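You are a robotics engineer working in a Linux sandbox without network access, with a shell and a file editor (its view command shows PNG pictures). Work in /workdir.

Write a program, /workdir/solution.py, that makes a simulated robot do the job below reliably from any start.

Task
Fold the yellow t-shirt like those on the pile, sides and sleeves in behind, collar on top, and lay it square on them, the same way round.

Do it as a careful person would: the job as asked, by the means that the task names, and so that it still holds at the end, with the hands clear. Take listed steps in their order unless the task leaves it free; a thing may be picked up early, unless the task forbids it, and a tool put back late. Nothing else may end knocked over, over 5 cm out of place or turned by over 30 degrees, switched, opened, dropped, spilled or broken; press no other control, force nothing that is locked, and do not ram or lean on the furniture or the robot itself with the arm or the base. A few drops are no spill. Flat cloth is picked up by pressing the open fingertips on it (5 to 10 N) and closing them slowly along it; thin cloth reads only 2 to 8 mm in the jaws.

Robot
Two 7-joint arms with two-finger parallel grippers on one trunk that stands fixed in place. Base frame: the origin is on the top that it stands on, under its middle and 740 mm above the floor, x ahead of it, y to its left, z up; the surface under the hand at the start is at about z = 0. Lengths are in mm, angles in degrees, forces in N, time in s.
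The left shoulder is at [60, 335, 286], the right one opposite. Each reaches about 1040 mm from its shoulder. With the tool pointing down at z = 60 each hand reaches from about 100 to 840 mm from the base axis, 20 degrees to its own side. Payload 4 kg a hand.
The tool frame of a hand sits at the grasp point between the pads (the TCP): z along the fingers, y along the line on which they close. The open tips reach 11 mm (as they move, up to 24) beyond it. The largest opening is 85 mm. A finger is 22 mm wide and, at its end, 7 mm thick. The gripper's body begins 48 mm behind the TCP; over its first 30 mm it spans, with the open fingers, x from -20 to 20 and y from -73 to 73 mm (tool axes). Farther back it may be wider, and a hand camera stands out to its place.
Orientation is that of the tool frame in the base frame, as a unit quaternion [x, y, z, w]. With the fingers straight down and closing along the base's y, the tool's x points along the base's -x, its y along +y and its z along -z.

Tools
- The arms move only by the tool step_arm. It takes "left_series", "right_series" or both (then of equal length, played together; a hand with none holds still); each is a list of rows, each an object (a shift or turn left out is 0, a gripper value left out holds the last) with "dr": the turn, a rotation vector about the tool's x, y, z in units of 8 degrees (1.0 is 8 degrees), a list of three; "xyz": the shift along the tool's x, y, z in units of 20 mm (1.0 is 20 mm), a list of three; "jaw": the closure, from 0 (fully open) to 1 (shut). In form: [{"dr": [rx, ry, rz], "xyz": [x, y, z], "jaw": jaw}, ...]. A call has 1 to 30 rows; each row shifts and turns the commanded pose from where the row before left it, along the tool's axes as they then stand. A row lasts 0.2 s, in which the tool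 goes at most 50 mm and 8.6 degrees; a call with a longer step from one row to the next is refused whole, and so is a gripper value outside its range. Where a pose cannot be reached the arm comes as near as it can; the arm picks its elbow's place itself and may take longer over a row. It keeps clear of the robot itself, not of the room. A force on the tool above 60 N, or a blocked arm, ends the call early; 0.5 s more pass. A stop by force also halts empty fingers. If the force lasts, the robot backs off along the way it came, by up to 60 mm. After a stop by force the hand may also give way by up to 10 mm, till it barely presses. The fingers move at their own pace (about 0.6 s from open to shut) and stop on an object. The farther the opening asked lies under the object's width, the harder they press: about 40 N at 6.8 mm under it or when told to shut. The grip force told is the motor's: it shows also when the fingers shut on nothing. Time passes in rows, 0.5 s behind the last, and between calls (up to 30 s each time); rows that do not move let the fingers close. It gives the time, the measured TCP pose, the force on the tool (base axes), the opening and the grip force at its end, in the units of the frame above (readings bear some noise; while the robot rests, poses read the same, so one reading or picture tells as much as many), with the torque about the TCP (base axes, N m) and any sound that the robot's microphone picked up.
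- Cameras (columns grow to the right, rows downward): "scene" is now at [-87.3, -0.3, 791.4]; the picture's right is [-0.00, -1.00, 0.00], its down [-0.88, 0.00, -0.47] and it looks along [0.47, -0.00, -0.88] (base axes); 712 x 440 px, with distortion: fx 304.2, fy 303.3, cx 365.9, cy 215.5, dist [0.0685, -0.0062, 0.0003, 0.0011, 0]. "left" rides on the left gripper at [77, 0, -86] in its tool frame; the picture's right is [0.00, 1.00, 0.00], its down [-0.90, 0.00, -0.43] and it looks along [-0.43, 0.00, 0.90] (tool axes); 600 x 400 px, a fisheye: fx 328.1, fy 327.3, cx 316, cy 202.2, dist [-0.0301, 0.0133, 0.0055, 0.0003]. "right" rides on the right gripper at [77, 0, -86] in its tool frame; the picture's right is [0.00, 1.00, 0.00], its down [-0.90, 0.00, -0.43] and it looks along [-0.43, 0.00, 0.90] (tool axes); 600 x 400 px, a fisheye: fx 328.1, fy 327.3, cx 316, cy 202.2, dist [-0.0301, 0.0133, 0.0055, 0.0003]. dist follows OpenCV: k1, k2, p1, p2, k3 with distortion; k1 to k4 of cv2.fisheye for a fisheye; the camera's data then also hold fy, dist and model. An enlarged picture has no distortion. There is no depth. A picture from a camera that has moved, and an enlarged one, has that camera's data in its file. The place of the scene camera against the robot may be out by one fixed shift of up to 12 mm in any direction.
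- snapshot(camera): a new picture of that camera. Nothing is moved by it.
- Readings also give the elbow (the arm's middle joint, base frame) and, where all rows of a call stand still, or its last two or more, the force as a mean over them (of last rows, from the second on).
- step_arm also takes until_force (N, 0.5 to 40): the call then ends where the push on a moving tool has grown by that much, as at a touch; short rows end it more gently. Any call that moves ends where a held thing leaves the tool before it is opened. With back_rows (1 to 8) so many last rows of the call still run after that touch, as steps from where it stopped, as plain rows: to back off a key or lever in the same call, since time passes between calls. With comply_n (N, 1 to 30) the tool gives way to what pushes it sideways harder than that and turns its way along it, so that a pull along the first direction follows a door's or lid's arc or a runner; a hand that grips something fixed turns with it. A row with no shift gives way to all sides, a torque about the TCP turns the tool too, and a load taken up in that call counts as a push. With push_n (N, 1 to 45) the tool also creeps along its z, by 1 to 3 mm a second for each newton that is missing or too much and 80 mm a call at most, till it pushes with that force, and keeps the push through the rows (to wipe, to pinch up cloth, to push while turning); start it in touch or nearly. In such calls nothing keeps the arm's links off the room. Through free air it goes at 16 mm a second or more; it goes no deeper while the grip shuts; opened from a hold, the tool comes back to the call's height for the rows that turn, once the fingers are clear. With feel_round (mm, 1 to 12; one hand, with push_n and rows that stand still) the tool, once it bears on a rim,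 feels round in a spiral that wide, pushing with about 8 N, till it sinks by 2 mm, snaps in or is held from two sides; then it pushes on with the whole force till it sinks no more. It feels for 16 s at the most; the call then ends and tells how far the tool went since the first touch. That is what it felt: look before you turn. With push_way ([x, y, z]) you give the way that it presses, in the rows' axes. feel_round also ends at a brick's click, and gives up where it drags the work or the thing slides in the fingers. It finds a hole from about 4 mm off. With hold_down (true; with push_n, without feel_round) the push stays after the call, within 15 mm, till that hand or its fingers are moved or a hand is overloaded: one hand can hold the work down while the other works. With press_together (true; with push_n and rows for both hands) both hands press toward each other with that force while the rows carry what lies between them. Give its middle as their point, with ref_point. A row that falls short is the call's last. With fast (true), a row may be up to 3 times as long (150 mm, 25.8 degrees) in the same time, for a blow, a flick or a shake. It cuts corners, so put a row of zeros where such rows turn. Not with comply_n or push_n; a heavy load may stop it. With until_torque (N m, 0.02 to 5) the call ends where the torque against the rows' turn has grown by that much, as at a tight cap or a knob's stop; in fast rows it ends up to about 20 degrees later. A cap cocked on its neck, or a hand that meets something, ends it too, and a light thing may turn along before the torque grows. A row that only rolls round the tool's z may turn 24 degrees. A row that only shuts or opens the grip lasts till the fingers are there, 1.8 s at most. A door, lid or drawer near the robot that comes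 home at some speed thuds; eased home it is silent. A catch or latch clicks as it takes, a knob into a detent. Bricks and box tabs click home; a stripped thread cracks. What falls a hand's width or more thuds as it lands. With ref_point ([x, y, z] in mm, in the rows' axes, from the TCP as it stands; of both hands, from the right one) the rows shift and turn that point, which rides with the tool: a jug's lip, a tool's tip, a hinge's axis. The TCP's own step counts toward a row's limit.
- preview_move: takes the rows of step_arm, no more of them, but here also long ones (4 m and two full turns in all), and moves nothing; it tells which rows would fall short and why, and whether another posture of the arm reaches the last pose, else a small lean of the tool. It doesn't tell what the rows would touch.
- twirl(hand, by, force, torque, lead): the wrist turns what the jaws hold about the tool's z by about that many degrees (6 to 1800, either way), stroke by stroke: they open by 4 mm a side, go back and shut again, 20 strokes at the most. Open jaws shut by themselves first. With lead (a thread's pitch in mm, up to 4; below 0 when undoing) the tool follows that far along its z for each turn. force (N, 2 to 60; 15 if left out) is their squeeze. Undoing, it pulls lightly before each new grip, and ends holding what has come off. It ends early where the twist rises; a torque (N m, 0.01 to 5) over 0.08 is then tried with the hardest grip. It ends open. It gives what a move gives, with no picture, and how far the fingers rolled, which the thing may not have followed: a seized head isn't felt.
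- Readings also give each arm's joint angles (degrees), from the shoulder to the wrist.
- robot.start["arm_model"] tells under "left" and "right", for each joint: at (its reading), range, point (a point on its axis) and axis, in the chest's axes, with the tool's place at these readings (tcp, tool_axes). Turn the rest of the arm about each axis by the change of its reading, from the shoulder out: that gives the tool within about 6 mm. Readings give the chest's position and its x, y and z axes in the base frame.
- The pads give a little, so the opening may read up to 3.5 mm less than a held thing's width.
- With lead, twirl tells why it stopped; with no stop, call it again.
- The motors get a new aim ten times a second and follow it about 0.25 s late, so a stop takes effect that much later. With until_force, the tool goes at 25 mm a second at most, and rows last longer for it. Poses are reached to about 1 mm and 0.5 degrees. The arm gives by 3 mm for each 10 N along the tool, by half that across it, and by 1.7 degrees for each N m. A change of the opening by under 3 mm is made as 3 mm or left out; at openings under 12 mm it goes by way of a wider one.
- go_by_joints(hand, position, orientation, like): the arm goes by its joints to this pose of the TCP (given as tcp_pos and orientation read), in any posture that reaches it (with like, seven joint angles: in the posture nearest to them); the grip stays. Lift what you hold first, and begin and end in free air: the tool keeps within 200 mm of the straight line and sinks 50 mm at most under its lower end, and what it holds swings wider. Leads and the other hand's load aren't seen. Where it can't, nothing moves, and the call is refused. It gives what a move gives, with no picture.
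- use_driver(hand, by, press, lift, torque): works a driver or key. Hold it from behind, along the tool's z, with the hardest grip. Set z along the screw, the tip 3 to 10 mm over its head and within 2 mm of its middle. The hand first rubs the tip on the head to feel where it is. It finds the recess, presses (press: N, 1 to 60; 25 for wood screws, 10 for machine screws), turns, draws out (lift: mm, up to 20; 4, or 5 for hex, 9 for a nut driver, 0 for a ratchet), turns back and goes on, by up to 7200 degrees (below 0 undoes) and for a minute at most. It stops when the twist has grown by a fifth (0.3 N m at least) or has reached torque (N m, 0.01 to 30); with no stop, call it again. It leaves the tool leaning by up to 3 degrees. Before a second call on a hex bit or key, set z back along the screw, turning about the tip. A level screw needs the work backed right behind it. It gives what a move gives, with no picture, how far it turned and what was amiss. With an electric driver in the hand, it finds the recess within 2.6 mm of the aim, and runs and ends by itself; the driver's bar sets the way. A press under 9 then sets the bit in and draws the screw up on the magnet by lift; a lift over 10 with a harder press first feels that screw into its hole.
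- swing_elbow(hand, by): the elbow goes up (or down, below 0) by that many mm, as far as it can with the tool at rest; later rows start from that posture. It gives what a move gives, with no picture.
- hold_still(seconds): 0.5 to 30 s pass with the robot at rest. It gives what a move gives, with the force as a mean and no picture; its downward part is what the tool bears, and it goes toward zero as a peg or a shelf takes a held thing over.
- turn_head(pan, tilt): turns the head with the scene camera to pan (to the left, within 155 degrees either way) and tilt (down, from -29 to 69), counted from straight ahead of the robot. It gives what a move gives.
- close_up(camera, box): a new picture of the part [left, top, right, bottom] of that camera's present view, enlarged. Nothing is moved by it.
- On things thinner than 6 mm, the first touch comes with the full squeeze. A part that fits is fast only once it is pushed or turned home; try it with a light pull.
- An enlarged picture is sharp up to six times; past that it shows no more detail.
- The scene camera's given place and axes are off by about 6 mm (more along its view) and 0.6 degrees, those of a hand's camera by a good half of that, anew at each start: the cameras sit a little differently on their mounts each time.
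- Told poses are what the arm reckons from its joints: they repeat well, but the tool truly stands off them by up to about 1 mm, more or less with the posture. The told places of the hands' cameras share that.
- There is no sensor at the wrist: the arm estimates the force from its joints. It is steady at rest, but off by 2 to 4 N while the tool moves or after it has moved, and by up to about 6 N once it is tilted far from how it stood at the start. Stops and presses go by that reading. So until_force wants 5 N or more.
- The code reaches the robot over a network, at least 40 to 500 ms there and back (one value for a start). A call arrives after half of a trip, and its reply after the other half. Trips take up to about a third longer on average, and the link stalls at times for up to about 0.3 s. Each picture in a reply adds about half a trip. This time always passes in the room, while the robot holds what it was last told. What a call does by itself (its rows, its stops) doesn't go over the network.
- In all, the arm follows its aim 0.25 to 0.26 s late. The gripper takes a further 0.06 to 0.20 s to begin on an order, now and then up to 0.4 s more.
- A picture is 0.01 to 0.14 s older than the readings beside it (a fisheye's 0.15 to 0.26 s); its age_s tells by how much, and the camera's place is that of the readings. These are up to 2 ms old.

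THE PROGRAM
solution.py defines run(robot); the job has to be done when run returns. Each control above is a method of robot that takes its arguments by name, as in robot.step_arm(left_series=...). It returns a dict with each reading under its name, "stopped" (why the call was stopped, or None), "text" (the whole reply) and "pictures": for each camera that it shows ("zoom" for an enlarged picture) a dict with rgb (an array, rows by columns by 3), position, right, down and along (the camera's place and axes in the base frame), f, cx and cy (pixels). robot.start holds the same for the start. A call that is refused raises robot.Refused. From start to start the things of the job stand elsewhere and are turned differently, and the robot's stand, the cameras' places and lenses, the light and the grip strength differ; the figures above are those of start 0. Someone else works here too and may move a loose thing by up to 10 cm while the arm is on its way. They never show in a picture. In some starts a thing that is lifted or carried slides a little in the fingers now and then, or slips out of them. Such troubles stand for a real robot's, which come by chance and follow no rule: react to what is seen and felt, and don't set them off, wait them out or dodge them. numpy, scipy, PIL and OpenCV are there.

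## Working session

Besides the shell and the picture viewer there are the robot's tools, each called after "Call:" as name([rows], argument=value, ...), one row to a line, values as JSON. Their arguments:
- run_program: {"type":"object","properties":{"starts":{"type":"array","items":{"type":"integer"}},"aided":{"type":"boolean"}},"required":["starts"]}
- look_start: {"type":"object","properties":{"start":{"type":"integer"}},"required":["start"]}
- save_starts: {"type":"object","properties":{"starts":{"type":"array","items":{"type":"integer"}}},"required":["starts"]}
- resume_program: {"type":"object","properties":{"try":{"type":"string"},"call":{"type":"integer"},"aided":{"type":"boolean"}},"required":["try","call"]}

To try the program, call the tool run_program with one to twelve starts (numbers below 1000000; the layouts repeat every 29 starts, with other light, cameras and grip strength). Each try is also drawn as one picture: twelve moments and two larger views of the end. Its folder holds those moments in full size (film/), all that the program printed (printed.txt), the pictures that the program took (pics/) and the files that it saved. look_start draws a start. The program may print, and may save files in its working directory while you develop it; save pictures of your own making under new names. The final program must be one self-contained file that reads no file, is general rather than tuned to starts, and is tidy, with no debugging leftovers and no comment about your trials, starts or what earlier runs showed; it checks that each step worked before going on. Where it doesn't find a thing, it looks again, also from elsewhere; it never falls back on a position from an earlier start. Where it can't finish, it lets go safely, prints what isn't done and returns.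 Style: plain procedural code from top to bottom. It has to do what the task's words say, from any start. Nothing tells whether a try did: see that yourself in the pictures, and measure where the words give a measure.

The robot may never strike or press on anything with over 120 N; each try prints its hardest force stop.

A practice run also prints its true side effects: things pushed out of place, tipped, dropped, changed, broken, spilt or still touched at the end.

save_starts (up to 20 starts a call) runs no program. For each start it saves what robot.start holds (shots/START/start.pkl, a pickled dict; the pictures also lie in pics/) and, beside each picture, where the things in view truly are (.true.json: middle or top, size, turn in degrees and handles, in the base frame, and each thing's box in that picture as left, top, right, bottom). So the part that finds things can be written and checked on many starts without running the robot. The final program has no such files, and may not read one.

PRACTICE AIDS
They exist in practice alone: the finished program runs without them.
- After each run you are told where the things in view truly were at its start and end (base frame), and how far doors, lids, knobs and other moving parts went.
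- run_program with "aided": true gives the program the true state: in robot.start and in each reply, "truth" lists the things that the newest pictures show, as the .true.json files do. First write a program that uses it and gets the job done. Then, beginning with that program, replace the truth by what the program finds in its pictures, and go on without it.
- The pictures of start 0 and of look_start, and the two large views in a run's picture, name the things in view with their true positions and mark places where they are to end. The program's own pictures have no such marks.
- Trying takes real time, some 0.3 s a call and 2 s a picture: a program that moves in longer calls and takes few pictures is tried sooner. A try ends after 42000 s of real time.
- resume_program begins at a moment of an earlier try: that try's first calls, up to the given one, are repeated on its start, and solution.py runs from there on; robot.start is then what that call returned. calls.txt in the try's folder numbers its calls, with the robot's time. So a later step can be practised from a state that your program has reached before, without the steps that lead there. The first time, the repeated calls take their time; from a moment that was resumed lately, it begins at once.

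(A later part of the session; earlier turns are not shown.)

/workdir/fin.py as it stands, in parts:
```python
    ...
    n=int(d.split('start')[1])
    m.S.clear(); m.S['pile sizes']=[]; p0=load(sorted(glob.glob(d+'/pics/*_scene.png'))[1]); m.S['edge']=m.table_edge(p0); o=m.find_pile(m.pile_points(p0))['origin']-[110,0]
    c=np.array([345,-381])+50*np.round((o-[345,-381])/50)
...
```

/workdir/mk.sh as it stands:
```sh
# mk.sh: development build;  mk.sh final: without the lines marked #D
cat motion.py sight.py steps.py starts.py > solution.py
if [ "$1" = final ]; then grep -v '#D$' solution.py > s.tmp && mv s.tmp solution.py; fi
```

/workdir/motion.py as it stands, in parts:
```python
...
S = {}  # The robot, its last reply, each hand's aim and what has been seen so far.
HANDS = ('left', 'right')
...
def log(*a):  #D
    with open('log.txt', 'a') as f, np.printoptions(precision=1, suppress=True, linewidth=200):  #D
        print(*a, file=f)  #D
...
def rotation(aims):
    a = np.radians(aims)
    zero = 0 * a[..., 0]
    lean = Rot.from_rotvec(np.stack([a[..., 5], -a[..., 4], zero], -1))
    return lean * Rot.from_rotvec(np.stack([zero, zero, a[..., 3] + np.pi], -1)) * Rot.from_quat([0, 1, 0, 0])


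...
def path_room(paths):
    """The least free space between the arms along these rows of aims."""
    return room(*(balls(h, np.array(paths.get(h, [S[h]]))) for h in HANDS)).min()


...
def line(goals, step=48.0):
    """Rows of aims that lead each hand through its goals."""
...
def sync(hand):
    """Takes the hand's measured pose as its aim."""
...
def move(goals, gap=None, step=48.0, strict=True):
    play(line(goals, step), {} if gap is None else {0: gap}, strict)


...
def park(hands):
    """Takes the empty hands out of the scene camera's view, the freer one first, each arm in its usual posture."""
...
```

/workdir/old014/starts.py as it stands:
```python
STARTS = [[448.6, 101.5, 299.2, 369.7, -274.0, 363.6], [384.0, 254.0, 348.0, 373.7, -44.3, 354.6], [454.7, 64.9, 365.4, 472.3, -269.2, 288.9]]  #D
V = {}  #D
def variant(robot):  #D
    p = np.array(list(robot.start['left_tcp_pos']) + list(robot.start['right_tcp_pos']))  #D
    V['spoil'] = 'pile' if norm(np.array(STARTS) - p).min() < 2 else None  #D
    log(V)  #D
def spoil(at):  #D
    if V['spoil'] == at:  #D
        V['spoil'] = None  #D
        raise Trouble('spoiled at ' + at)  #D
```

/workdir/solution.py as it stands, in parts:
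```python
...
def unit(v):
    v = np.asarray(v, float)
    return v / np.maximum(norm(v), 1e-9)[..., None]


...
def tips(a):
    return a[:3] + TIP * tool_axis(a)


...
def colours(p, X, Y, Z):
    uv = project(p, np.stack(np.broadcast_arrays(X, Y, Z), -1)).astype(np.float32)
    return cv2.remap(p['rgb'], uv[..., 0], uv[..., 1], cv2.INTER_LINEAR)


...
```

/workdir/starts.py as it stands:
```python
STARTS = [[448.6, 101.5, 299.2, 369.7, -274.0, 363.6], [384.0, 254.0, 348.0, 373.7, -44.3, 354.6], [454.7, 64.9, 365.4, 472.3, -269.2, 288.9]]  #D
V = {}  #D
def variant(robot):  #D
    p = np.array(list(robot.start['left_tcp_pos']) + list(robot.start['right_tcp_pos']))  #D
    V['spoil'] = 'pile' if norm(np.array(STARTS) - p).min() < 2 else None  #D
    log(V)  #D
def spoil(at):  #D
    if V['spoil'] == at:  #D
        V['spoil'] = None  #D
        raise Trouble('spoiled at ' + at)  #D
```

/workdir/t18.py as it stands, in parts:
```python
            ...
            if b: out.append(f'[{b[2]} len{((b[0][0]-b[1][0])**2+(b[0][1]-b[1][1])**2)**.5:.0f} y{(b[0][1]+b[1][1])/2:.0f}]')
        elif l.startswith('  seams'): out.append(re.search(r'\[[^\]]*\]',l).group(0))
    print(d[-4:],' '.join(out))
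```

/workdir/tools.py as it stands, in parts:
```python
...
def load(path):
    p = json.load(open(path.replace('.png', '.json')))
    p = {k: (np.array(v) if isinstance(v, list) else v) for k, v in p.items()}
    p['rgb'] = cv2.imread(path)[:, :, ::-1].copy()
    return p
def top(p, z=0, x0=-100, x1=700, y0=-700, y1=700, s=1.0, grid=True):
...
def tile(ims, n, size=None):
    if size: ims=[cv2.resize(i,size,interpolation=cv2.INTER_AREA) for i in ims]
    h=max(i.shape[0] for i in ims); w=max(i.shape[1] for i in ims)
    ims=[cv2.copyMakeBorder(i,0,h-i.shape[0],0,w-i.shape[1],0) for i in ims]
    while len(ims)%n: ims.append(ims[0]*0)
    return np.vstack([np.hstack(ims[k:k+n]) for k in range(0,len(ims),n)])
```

```bash
cd /workdir; python - <<'E'
from tools import *
ims=[]
for s in (1000,1001,1002,1003,1004,1006,1008,1010,1011):
    zs=sorted(glob.glob(f'runs/020_start{s}/pics/*_zoom.png'))
    for z in [zs[2],zs[-7],zs[-5],zs[-3]][:4]:
        im=top(load(z),z=4,x0=90,x1=600,y0=-230,y1=290,s=.46,grid=False)
        cv2.putText(im,f's{s} '+z[-12:-9],(4,14),0,.5,(255,255,255),1); ims.append(im)
cv2.imwrite('v/a.jpg',tile(ims,8),[1,88])
E
```

```text
(no output)
```

View /workdir/v/a.jpg

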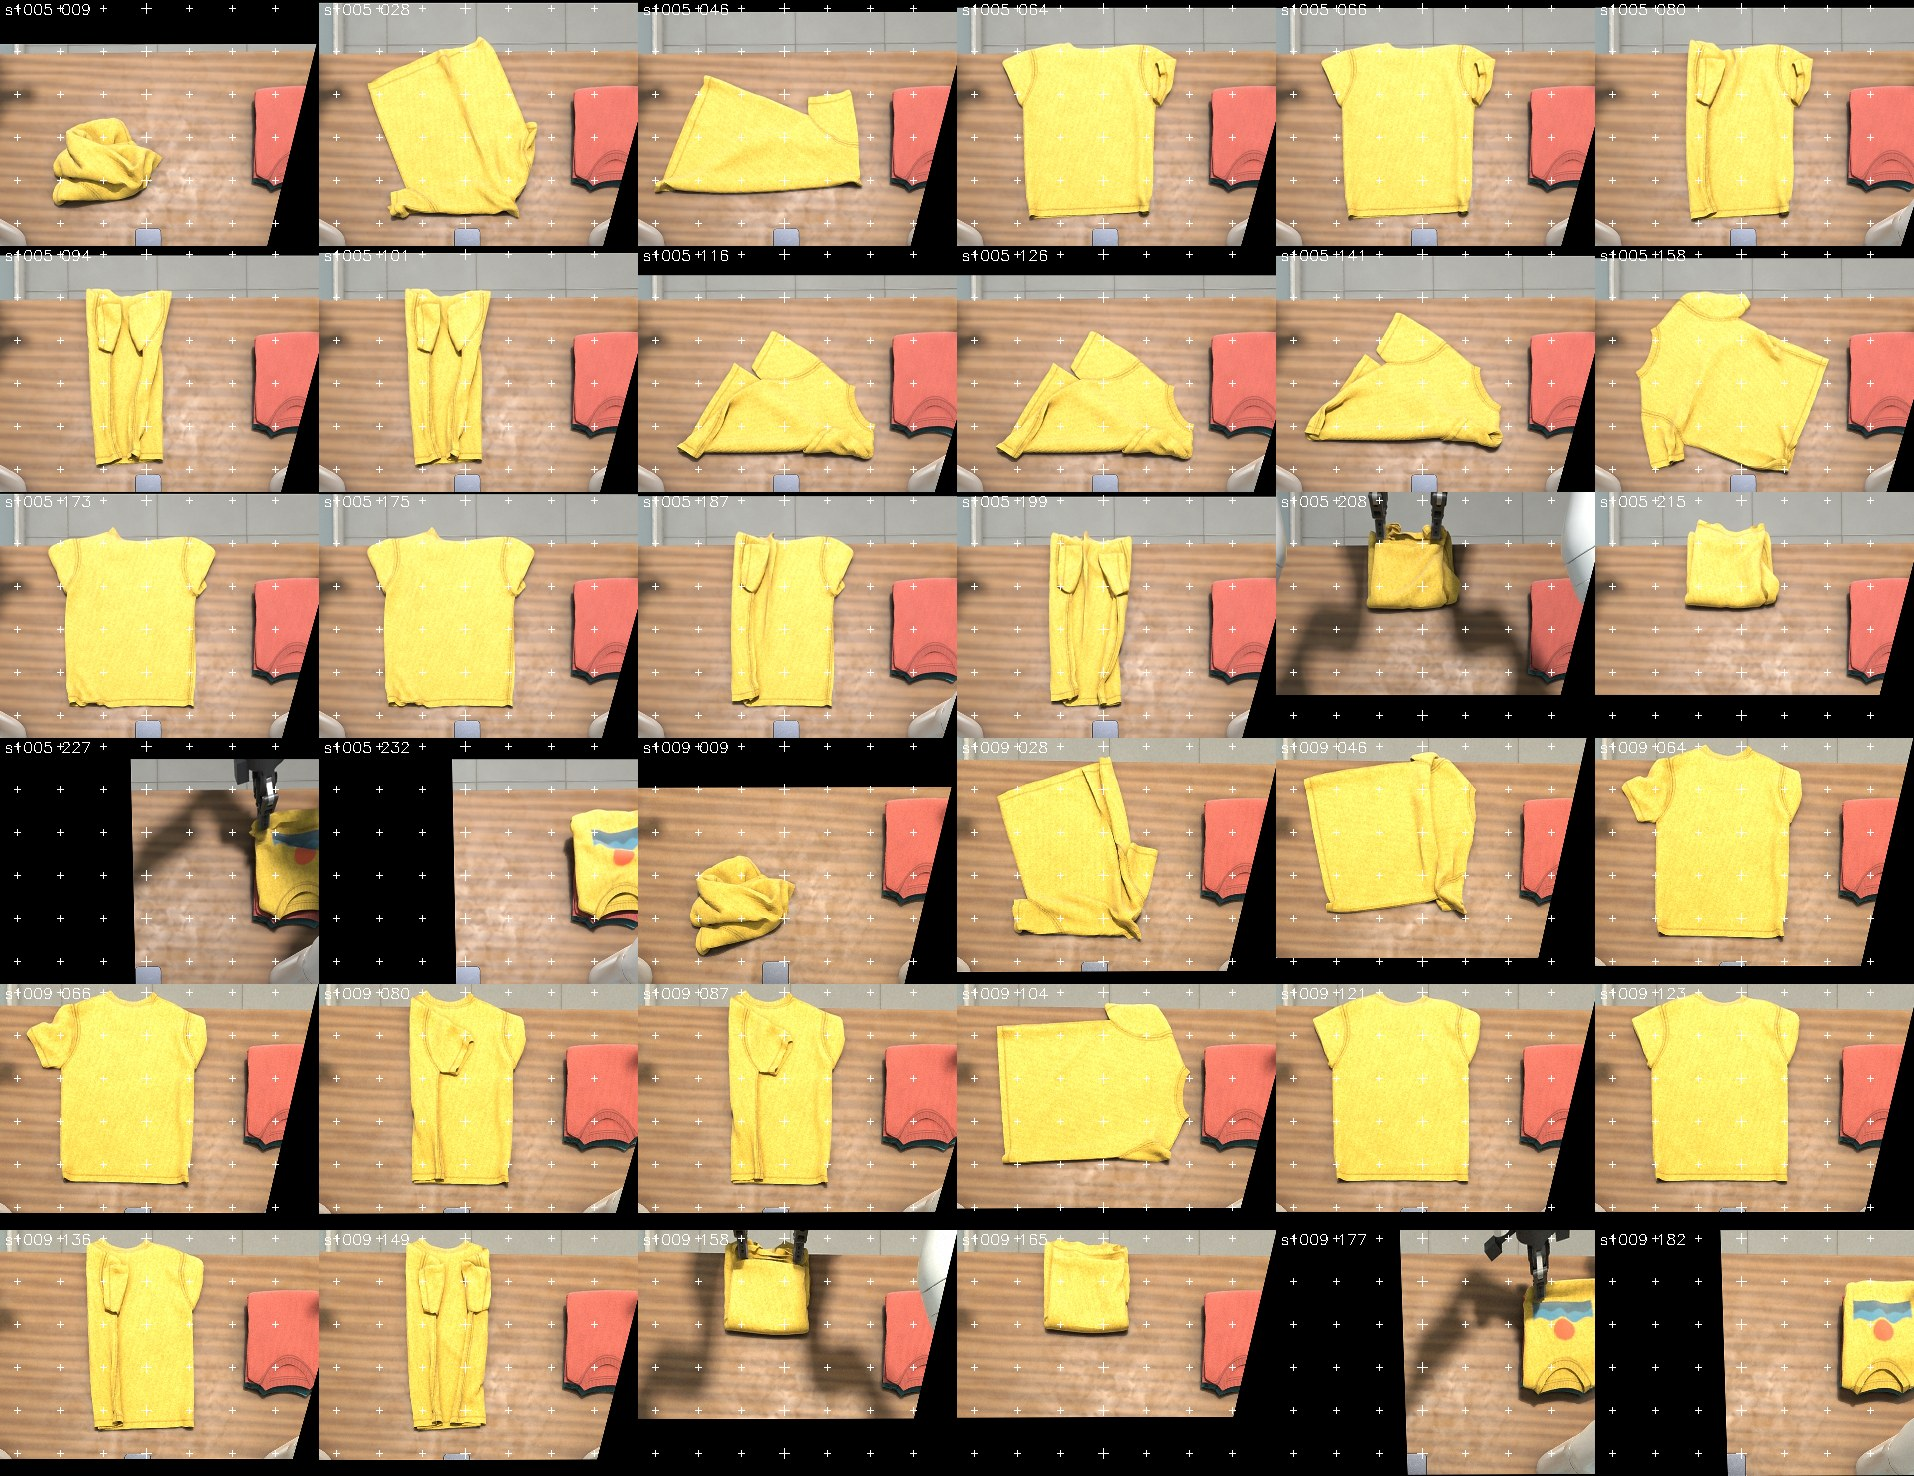

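```bash
cd /workdir; python - <<'E'
import glob,re
for d in sorted(glob.glob('runs/020_*'))+sorted(glob.glob('runs/014_*')):
    L=[l for l in open(d+'/log.txt') if l.startswith('measure')]
    out=[]
    for l in L:
        w=float(re.search(r"'width': np.float64\(([\d.]+)",l).group(1)); wanted=re.search(r'wanted (\d+) bulge (-?\d+)',l).groups()
        rows=eval(l[l.index('[['):]) if '[[' in l else []
        out.append(f"{w:.0f}/{wanted[0]} b{wanted[1]}"+(' '+str([round(r[1]-r[0]) for r in rows[:4] if r]) if w>280 or 150<w<200 and rows[5] else ''))
    print(d[5:],' | '.join(out))
E
for s in 1003 1004 1005 1009; do grep -B3 -A3 TIGHT runs/020_start$s/log.txt | grep -v -E "option" | sed -E "s/np.float64//g; s/array//g; s/ +/ /g" | cut -c1-210; done
```

```text
020_start1000 302/302 b0 [280, 294, 302, 305] | 243/235 b2 | 170/168 b8 [157, 159, 163, 172] | 184/175 b1
020_start1001 294/295 b0 [278, 288, 295, 302] | 244/231 b5 | 174/168 b13 [160, 160, 164, 175] | 190/175 b5
020_start1002 307/308 b0 [290, 301, 308, 311] | 235/240 b7 | 180/171 b4 [168, 168, 170, 180] | 186/178 b4
020_start1003 297/297 b0 [287, 296, 297, 303] | 225/232 b12 | 180/167 b7 [159, 155, 163, 183] | 187/174 b2
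020_start1004 307/308 b0 [284, 297, 309, 315] | 237/240 b13 | 176/172 b8 [163, 169, 172, 176] | 185/179 b3
020_start1005 296/296 b0 [277, 290, 296, 300] | 244/234 b1 | 166/171 b24 [155, 157, 161, 168] | 297/298 b0 [288, 296, 297, 297] | 234/235 b1 | 171/171 b8 [160, 160, 157, 172] | 192/178 b12
020_start1006 295/296 b0 [271, 287, 296, 302] | 240/234 b6 | 178/172 b5 [168, 166, 165, 180] | 189/179 b5
020_start1007 
020_start1008 306/307 b0 [300, 306, 306, 308] | 244/237 b1 | 171/168 b10 [160, 163, 169, 172] | 184/175 b2
020_start1009 305/305 b0 [290, 299, 305, 306] | 227/239 b20 | 311/312 b0 [303, 310, 311, 313] | 237/242 b2 | 183/172 b8 [166, 169, 173, 183] | 193/179 b2
020_start1010 302/303 b0 [290, 299, 303, 305] | 237/237 b4 | 180/171 b5 [167, 166, 169, 181] | 189/177 b3
020_start1011 308/309 b0 [297, 306, 308, 312] | 240/242 b11 | 182/175 b13 [174, 173, 172, 184] | 193/182 b4
014_start53 297/297 b0 [283, 292, 297, 302] | 233/232 b5 | 168/170 b5 [159, 158, 163, 169] | 177/177 b1
014_start54 297/297 b0 [291, 294, 298, 299] | 228/233 b4 | 185/171 b2 [176, 175, 171, 186] | 190/178 b6
014_start55 299/300 b0 [292, 296, 300, 300] | 239/234 b10 | 175/170 b6 [158, 161, 167, 176] | 185/177 b1 | 302/303 b0 [290, 298, 302, 309] | 234/235 b4 | 183/170 b5 [167, 175, 180, 184] | 191/177 b3
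014_start56 292/293 b0 [277, 289, 293, 300] | 252/231 b2 | 163/171 b16 [160, 161, 162, 162] | 192/178 b3
014_start57 306/307 b0 [299, 307, 306, 307] | 237/237 b2 | 175/168 b4 [158, 162, 168, 176] | 183/175 b2
014_start58 297/298 b0 [292, 296, 298, 298] | 228/233 b5 | 163/170 b13 [141, 155, 157, 162] | 187/177 b2
014_start59 
014_start60 313/313 b0 [296, 308, 313, 314] | 250/240 b3 | 169/168 b5 [152, 158, 164, 169] | 175/175 b4
014_start61 307/307 b0 [303, 304, 308, 311] | 252/237 b7 | 169/168 b5 [148, 155, 162, 170] | 177/175 b2
014_start62 303/304 b0 [301, 303, 305, 309] | 227/235 b44
014_start63 305/305 b0 [284, 295, 306, 314] | 238/237 b11 | 167/171 b15 [151, 154, 162, 168] | 183/178 b2
014_start65 
[pinched] t=80.8 real=1395 stop=
 left [322, -147, 36, -65, 0, 0] F [-0.6, 0.0, -2.3] gap 4.8 elb [251, 72, 558] J [54, 50, -12, 84, 12, 47, -6]
 right [516, -80, 36, 110, 0, 0] F [0.0, -0.5, 0.4] gap 3.3 elb [365, -247, 563] J [16, 49, -21, 89, 22, 46, 64]
 TIGHT 4
[lifted] t=85.3 real=1551 stop=
 left [468, 119, 480, -175, 4, -4] F [0.8, -0.3, 0.2] gap 4.5 elb [216, 319, 676] J [6, 22, -38, 51, 14, 105, 138]
 right [468, -99, 480, 0, 4, 4] F [0.6, 0.3, -0.3] gap 3.3 elb [193, -269, 680] J [26, 20, -3, 50, 0, 105, -30]
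[pinched] t=152.8 real=2923 stop=
 left [444, 243, 37, 2, 0, 0] F [1.1, -0.9, -1.8] gap 2.4 elb [300, 264, 625] J [17, 36, 6, 117, -8, 27, -7]
 right [163, 134, 36, 2, -5, 0] F [-0.8, 1.2, 0.8] gap 3.3 elb [177, -64, 590] J [67, 44, -10, 98, 4, 40, -76]
 TIGHT -5
[over] t=156.4 real=3042 stop=
 left [458, -24, 35, 2, -14, 26] F [2.1, 0.4, -1.2] gap 2.4 elb [336, 50, 436] J [46, 69, 0, 46, 8, 94, -50]
 right [164, 64, 38, 2, -3, -7] F [-0.7, 0.4, 0.6] gap 3.3 elb [167, -75, 603] J [68, 41, -9, 104, 7, 43, -79]
 TIGHT 3
[clear] t=168.6 real=3202 stop=
 left [470, 270, 260, 0, 0, 0] F [2.4, -1.4, 0.2] gap 30.3 elb [181, 306, 688] J [14, 17, 8, 95, -2, 68, -6]
 right [470, -400, 260, 0, 0, 0] F [-0.3, 1.6, 0.4] gap 30.0 elb [183, -348, 688] J [-6, 17, 6, 95, -2, 68, 12]
[end] t=249.8 real=3942 stop=stopped in row 1 (left hand): the arm was blocked (upper arm
 left [470, 267, 269, 0, 2, 1] F [0.4, 0.5, 1.9] gap 49.6 elb [244, 481, 633] J [-37, 35, -77, 94, 37, 79, -44]
 right [160, 229, 105, 43, -15, -14] F [-1.7, 0.9, 1.1] gap 39.6 elb [204, 5, 496] J [68, 60, -18, 51, 4, 87, -37]
 TIGHT -23
[clear] t=262.0 real=3978 stop=
 left [469, 270, 260, 0, 0, 0] F [-0.3, -0.7, -0.7] gap 49.6 elb [181, 306, 688] J [14, 17, 8, 95, -2, 68, -6]
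 right [470, -400, 260, 0, 0, 0] F [0.1, 1.3, 0.6] gap 49.6 elb [184, -346, 688] J [-5, 17, 7, 95, -2, 68, 12]
--
[pinched] t=324.6 real=4694 stop=
 left [398, 89, 36, -128, 0, 0] F [1.2, 1.2, 0.2] gap 3.6 elb [243, 142, 615] J [47, 38, 17, 113, -20, 31, 112]
 right [205, 240, 38, 44, -11, -10] F [-0.3, 1.1, -1.2] gap 4.4 elb [221, 14, 468] J [66, 65, -16, 52, 7, 77, -33]
 TIGHT -17
[lifted] t=331.2 real=4879 stop=
 left [468, 163, 480, 0, 4, -2] F [0.5, -0.6, 0.3] gap 3.6 elb [171, 292, 690] J [22, 16, 0, 55, 0, 104, -22]
 right [468, -95, 480, 172, 4, 4] F [-1.2, 0.8, -2.4] gap 4.0 elb [240, -319, 666] J [6, 26, -48, 48, 20, 107, 130]
[pinched] t=145.4 real=2326 stop=
 left [487, 230, 37, -2, 0, 0] F [-1.9, 0.1, 0.0] gap 2.7 elb [318, 260, 611] J [16, 39, 5, 108, -6, 32, -6]
 right [208, 148, 35, -2, 0, 0] F [1.8, 1.9, 0.3] gap 4.0 elb [175, -56, 583] J [68, 45, -7, 94, 8, 41, -82]
 TIGHT -14
[over] t=149.9 real=2482 stop=
 left [481, -30, 35, -2, -9, 26] F [-1.8, -0.3, 1.6] gap 2.7 elb [372, 81, 421] J [39, 72, -24, 43, 31, 96, -55]
 right [203, 75, 38, -2, 4, -9] F [0.5, 1.5, 1.3] gap 4.0 elb [143, -59, 596] J [74, 42, -2, 101, 12, 45, -87]
 TIGHT -31
[clear] t=164.1 real=2663 stop=
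 left [470, 271, 260, 0, 0, 0] F [-1.1, 0.5, -0.2] gap 29.6 elb [180, 306, 688] J [14, 17, 8, 96, -3, 68, -5]
 right [470, -400, 260, 0, 0, 0] F [0.3, 1.6, -0.3] gap 30.0 elb [185, -347, 687] J [-5, 17, 6, 95, -2, 68, 12]
```

```bash
cd /workdir; cat motion.py > solution.py; cat >> solution.py <<'E'

def rows_of(paths):
    series={}
    for h in paths:
        cur=S[h]; rows=series[h+'_series']=[]
        for a in paths[h]:
            back=rotation(cur).inv()
            rows.append({'xyz': (back.apply(a[:3]-cur[:3])/20).tolist(),'dr': (np.degrees((back*rotation(a)).as_rotvec())/8).tolist()}); cur=a
    return series
def pv(tag,paths):
    t=time.time(); r=S['robot'].preview_move(**rows_of(paths)); print(tag,round(time.time()-t,1),round(path_room(paths)),{k:v for k,v in r.items() if k not in('pictures','text')},r['text'][:900])
def run(robot):
    S.update({'robot':robot,'last':robot.start,'t0':time.time()})
    for h in HANDS: sync(h)
    park(HANDS)
    L=np.array([366.1,54.7,105,-130.2,0,0]); R=np.array([160.4,228.5,105,42.3,-14.8,-13.5])
    pv('both',line({'left':[L],'right':[R]}))
    pv('left',line({'left':[L]}))
    pv('right',line({'right':[R]}))
    move({'right':[R]},40)
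    pv('then left',line({'left':[L]}))
    pv('then left, near',line({'left':[np.array([430,200,105,-100,0,0.])]}))
E
```

```text
(no output)
```

Call:
run_program(starts=[1005])

```text
start 1005: the program ran to its end; ended at 23 s after 8 calls; force stops 0; side effects: none; picture: runs/021_start1005/film.png
truly, at the start (base frame, mm): yellow t-shirt middle [238.0, 107.0, 26.0], its own corners (two of the hem, then the upper outer ends) [[221.0, 116.0, 1.0], [247.0, 54.0, 1.0], [264.0, 16.0, 5.0], [182.0, 188.0, 1.0]], the middle of its top edge [223.0, -7.0, 1.0], 24% lying open; folded red t-shirt middle [295.0, -331.0, 31.0], turned 91.0 degrees
truly, at the end (base frame, mm): yellow t-shirt middle [238.0, 107.0, 26.0], its own corners (two of the hem, then the upper outer ends) [[221.0, 116.0, 1.0], [247.0, 54.0, 1.0], [264.0, 16.0, 5.0], [182.0, 188.0, 1.0]], the middle of its top edge [223.0, -7.0, 1.0], 24% lying open
both 3.9 -22 {'stopped': None, 'left hand would fall short': 'row 13 (row 13: the arm would meet the other arm; short by 4.0 mm and 2.0 degrees; another posture of the arm reaches the last pose)', 'right hand would fall short': 'row 13 (row 13: the arm would meet the other arm; short by 35.0 mm and 2.0 degrees; another posture of the arm reaches the last pose)'} left hand would fall short: row 13 (row 13: the arm would meet the other arm; short by 4.0 mm and 2.0 degrees; another posture of the arm reaches the last pose)
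right hand would fall short: row 13 (row 13: the arm would meet the other arm; short by 35.0 mm and 2.0 degrees; another posture of the arm reaches the last pose)
left 1.0 351 {'stopped': None, 'every row is in reach': ''} every row is in reach
right 0.9 58 {'stopped': None, 'every row is in reach': ''} every row is in reach
then left 1.8 29 {'stopped': None, 'every row is in reach': ''} every row is in reach
then left, near 0.8 28 {'stopped': None, 'every row is in reach': ''} every row is in reach
```

```bash
cd /workdir; sh mk.sh; python - <<'E'
from tools import *
ims=[]
for s in (1010,1003,1005,1001):
    zs=sorted(glob.glob(f'runs/020_start{s}/pics/*_zoom.png'))
    for z,(y0,y1) in zip([zs[-6],zs[-5],zs[-4],zs[-3]],[(-200,130),(-120,140),(-120,140),(-120,140)]):
        im=top(load(z),z=8,x0=110,x1=590,y0=y0,y1=y1,s=.85,grid=False)
        cv2.putText(im,f's{s} '+z[-12:-9],(4,14),0,.5,(255,255,255),1); ims.append(im)
rows=[np.hstack(ims[k:k+8]) for k in (0,8)]
cv2.imwrite('v/a.jpg',np.vstack(rows),[1,90])
E
```

```text
(no output)
```

View /workdir/v/a.jpg

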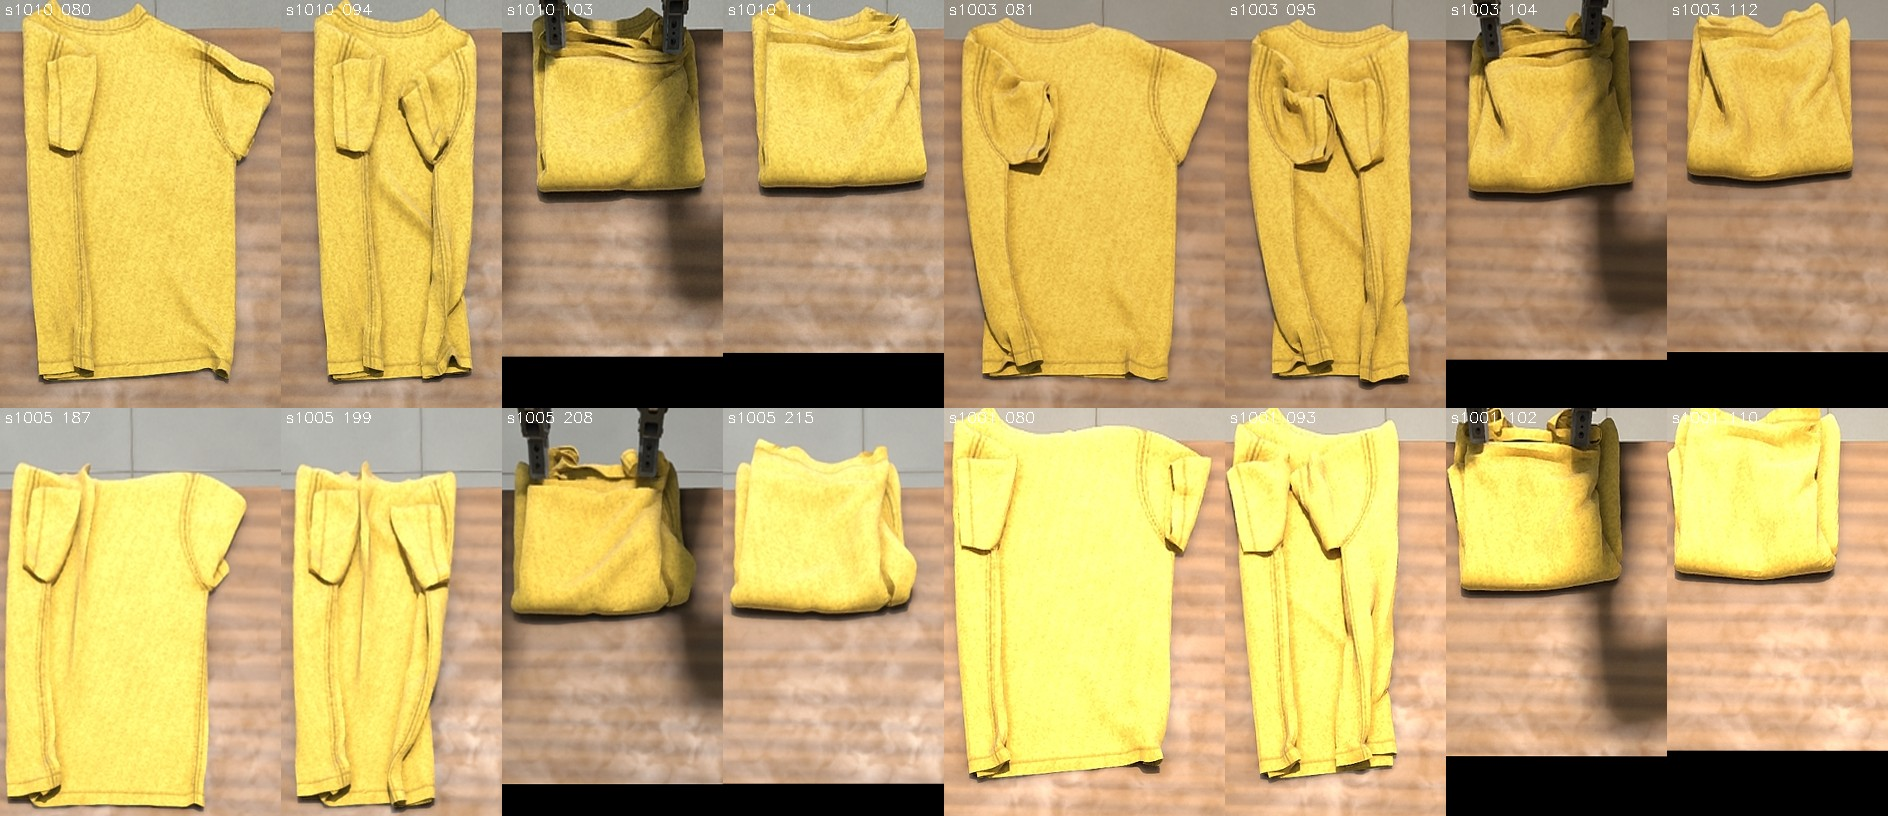

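```bash
cd /workdir; ls old010 old011 old012; grep -n "turn_over\|V\[" old010/steps.py old011/steps.py old012/steps.py | cut -c1-200; cat old011/starts.py | cut -c1-260; for s in 0 1 2 3 4 5 7 9 12 15 18 22; do echo -n "$s: "; head -1 runs/011_start$s/log.txt | cut -c1-200; done; for s in 0 1 2 3 4 5 7 9 12 15 18 22; do echo -n "$s: "; head -1 runs/010_start$s/log.txt | cut -c1-200; done
```

```text
old010:
motion.py
sight.py
steps.py

old011:
motion.py
sight.py
starts.py
steps.py

old012:
motion.py
sight.py
starts.py
steps.py
old010/steps.py:181:        spread_out(yaws, span + (5 if kind == 'hem' else 25), y, x, kind != 'hem', V['bow'] * (kind == 'hem'))
old010/steps.py:186:def turn_over(lines, inward, lean, level, swing=None):
old010/steps.py:209:    if V['cone']:
old010/steps.py:214:    turn_over({h: world(f, [side * half, 0]) + found[h] for h in HANDS}, inward, V['lean'], 14, swing)
old010/steps.py:223:    turn_over({h: world(strip, [0, HALF[:, 1].max() - length]) + found[h] for h in HANDS}, strip['axis'], V['lean'], 20)
old010/steps.py:228:    places = {'right': 0} if V['one'] else {h: SIDE[h] * (bundle['width'] / 2 - 28) for h in HANDS}
old010/steps.py:231:    pinch(plan, 44, {h: bundle['axis'] for h in places}, 14, 10, 60.0 if V['one'] else 40.0)
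old011/steps.py:130:    span = norm(L - R) + (V['span'] if kind == 'hem' else 25)
old011/steps.py:201:            plan, yaws, inward, effort = plan_hold(pts, a, b, kind == 'hem' and V['B'])
old011/steps.py:212:def turn_over(travels, inward, leans, level):
old011/steps.py:227:    inward, gap = -side * left_of(f['axis']), V['gap']
old011/steps.py:231:    v = border(uv, 1, f['width'] / 2 - 22)[0] + V['v']
old011/steps.py:234:    creases = {far: crease, near: crease - V['taper']}
old011/steps.py:241:    turn_over(travels, inward, {far: 35, near: V['lean']}, 14)
old011/steps.py:243:    release(inward, 30, V['reach'])
old011/steps.py:259:    turn_over(travels, f['axis'], {h: 35 for h in HANDS}, 22)
old011/steps.py:266:    release(f['axis'], 30, V['reach'])
old012/steps.py:291:def turn_over(travels, inward, leans, level):
old012/steps.py:319:    turn_over(travels, inward, {far: 35, near: 0}, 14)
old012/steps.py:333:    spots, bend = end_spots(uv, 20, 14), S['flat']['length'] - S['pile']['length'] + V['bend']
old012/steps.py:336:    turn_over(travels, f['axis'], {h: 35 for h in HANDS}, 22)
old012/steps.py:355:        if h == 'right' and V['mirror']:
old012/steps.py:361:                                 (50, 47, 34, .2), (V['end'], 24, 40, 0)])
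old012/steps.py:369:    pinch_edge(f, end_spots(uv, 26, V['gap'] / 2 - 6), f['axis'], V['gap'], 10, 14, 10)
STARTS = [[437, 142, 314, 429, -166, 355], [505, 281, 269, 453, -80, 312], [539, 67, 295, 403, -220, 363], [419, 466, 343, 458, -34, 258], [456, 57, 365, 499, -320, 287], [436, 145, 356, 423, -180, 319], [426, 173, 352, 439, -136, 294], [541, 430, 255, 376, 18
0: {'B': True, 'span': 4, 'v': 14, 'gap': 40, 'lean': 20, 'reach': 40, 'taper': 5}
1: {'B': True, 'span': 14, 'v': 14, 'gap': 40, 'lean': 0, 'reach': 40, 'taper': 5}
2: {'B': True, 'span': 4, 'v': 45, 'gap': 40, 'lean': 35, 'reach': 40, 'taper': 5}
3: {'B': False, 'span': 12, 'v': 45, 'gap': 40, 'lean': 20, 'reach': 40, 'taper': 5}
4: {'B': True, 'span': 4, 'v': 14, 'gap': 30, 'lean': 0, 'reach': 40, 'taper': 5}
5: {'B': True, 'span': 14, 'v': 14, 'gap': 30, 'lean': 35, 'reach': 40, 'taper': 5}
7: {'B': True, 'span': 4, 'v': 45, 'gap': 30, 'lean': 20, 'reach': 24, 'taper': 5}
9: {'B': False, 'span': 12, 'v': 45, 'gap': 30, 'lean': 0, 'reach': 24, 'taper': 5}
12: {'B': True, 'span': 4, 'v': 14, 'gap': 40, 'lean': 35, 'reach': 24, 'taper': 5}
15: {'B': True, 'span': 14, 'v': 14, 'gap': 40, 'lean': 20, 'reach': 24, 'taper': 5}
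18: {'B': True, 'span': 4, 'v': 45, 'gap': 40, 'lean': 0, 'reach': 24, 'taper': 5}
22: {'B': False, 'span': 12, 'v': 45, 'gap': 40, 'lean': 35, 'reach': 24, 'taper': 5}
0: {'bow': 0, 'cone': 0, 'lean': 35, 'one': False}
1: {'bow': 25, 'cone': 0, 'lean': 35, 'one': True}
2: {'bow': 0, 'cone': 1, 'lean': 0, 'one': True}
3: {'bow': 25, 'cone': 1, 'lean': 35, 'one': False}
4: {'bow': 0, 'cone': 0, 'lean': 35, 'one': False}
5: {'bow': 25, 'cone': 0, 'lean': 0, 'one': True}
7: {'bow': 0, 'cone': 1, 'lean': 35, 'one': True}
9: {'bow': 25, 'cone': 1, 'lean': 35, 'one': False}
12: {'bow': 0, 'cone': 0, 'lean': 0, 'one': False}
15: {'bow': 25, 'cone': 0, 'lean': 35, 'one': True}
18: {'bow': 0, 'cone': 1, 'lean': 35, 'one': True}
22: {'bow': 25, 'cone': 1, 'lean': 0, 'one': False}
```

```bash
cd /workdir; cat > ups.py <<'E'
"""the hanging bundle, from the front"""
import sys,re
from tools import *
import solution as m
ims=[]
for d in sys.argv[1:]:
    d='runs/'+d.replace(':','_start')
    L=open(d+'/log.txt').read().split('\n'); i=max(k for k,l in enumerate(L) if l.startswith('[up]'))
    a,b=[np.array(eval(re.search(r'\[[^\]]*\]',L[i+k]).group(0)),float) for k in (1,2)]
    zs=sorted(glob.glob(d+'/pics/*_zoom.png')); n=int(zs[-2][-12:-9])
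    sc=[f for f in sorted(glob.glob(d+'/pics/*_scene.png')) if int(f[-13:-10])<n-1][-1]
    p=load(sc); ta,tb=m.tips(a),m.tips(b); mid=(ta+tb)/2; w=m.unit((ta-tb)[:2])
    u=np.arange(140,-140,-.8); z=np.arange(mid[2]+40,mid[2]-250,-.8)
    im=m.colours(p,mid[0]+w[0]*u,mid[1]+w[1]*u,z[:,None])[:,:,::-1].copy()
    for q in (-90,90): cv2.line(im,(int((140-q)/.8),0),(int((140-q)/.8),400),(255,0,0),1)
    cv2.putText(im,d[5:],(4,14),0,.5,(255,255,255),1); ims.append(im)
cv2.imwrite('v/a.jpg',tile(ims,5),[1,90])
E
python ups.py 020:1000 020:1001 020:1002 020:1003 020:1004 020:1005 020:1006 020:1008 020:1009 020:1010 020:1011 014:54 014:56 014:58 014:63
```

```text
(no output)
```

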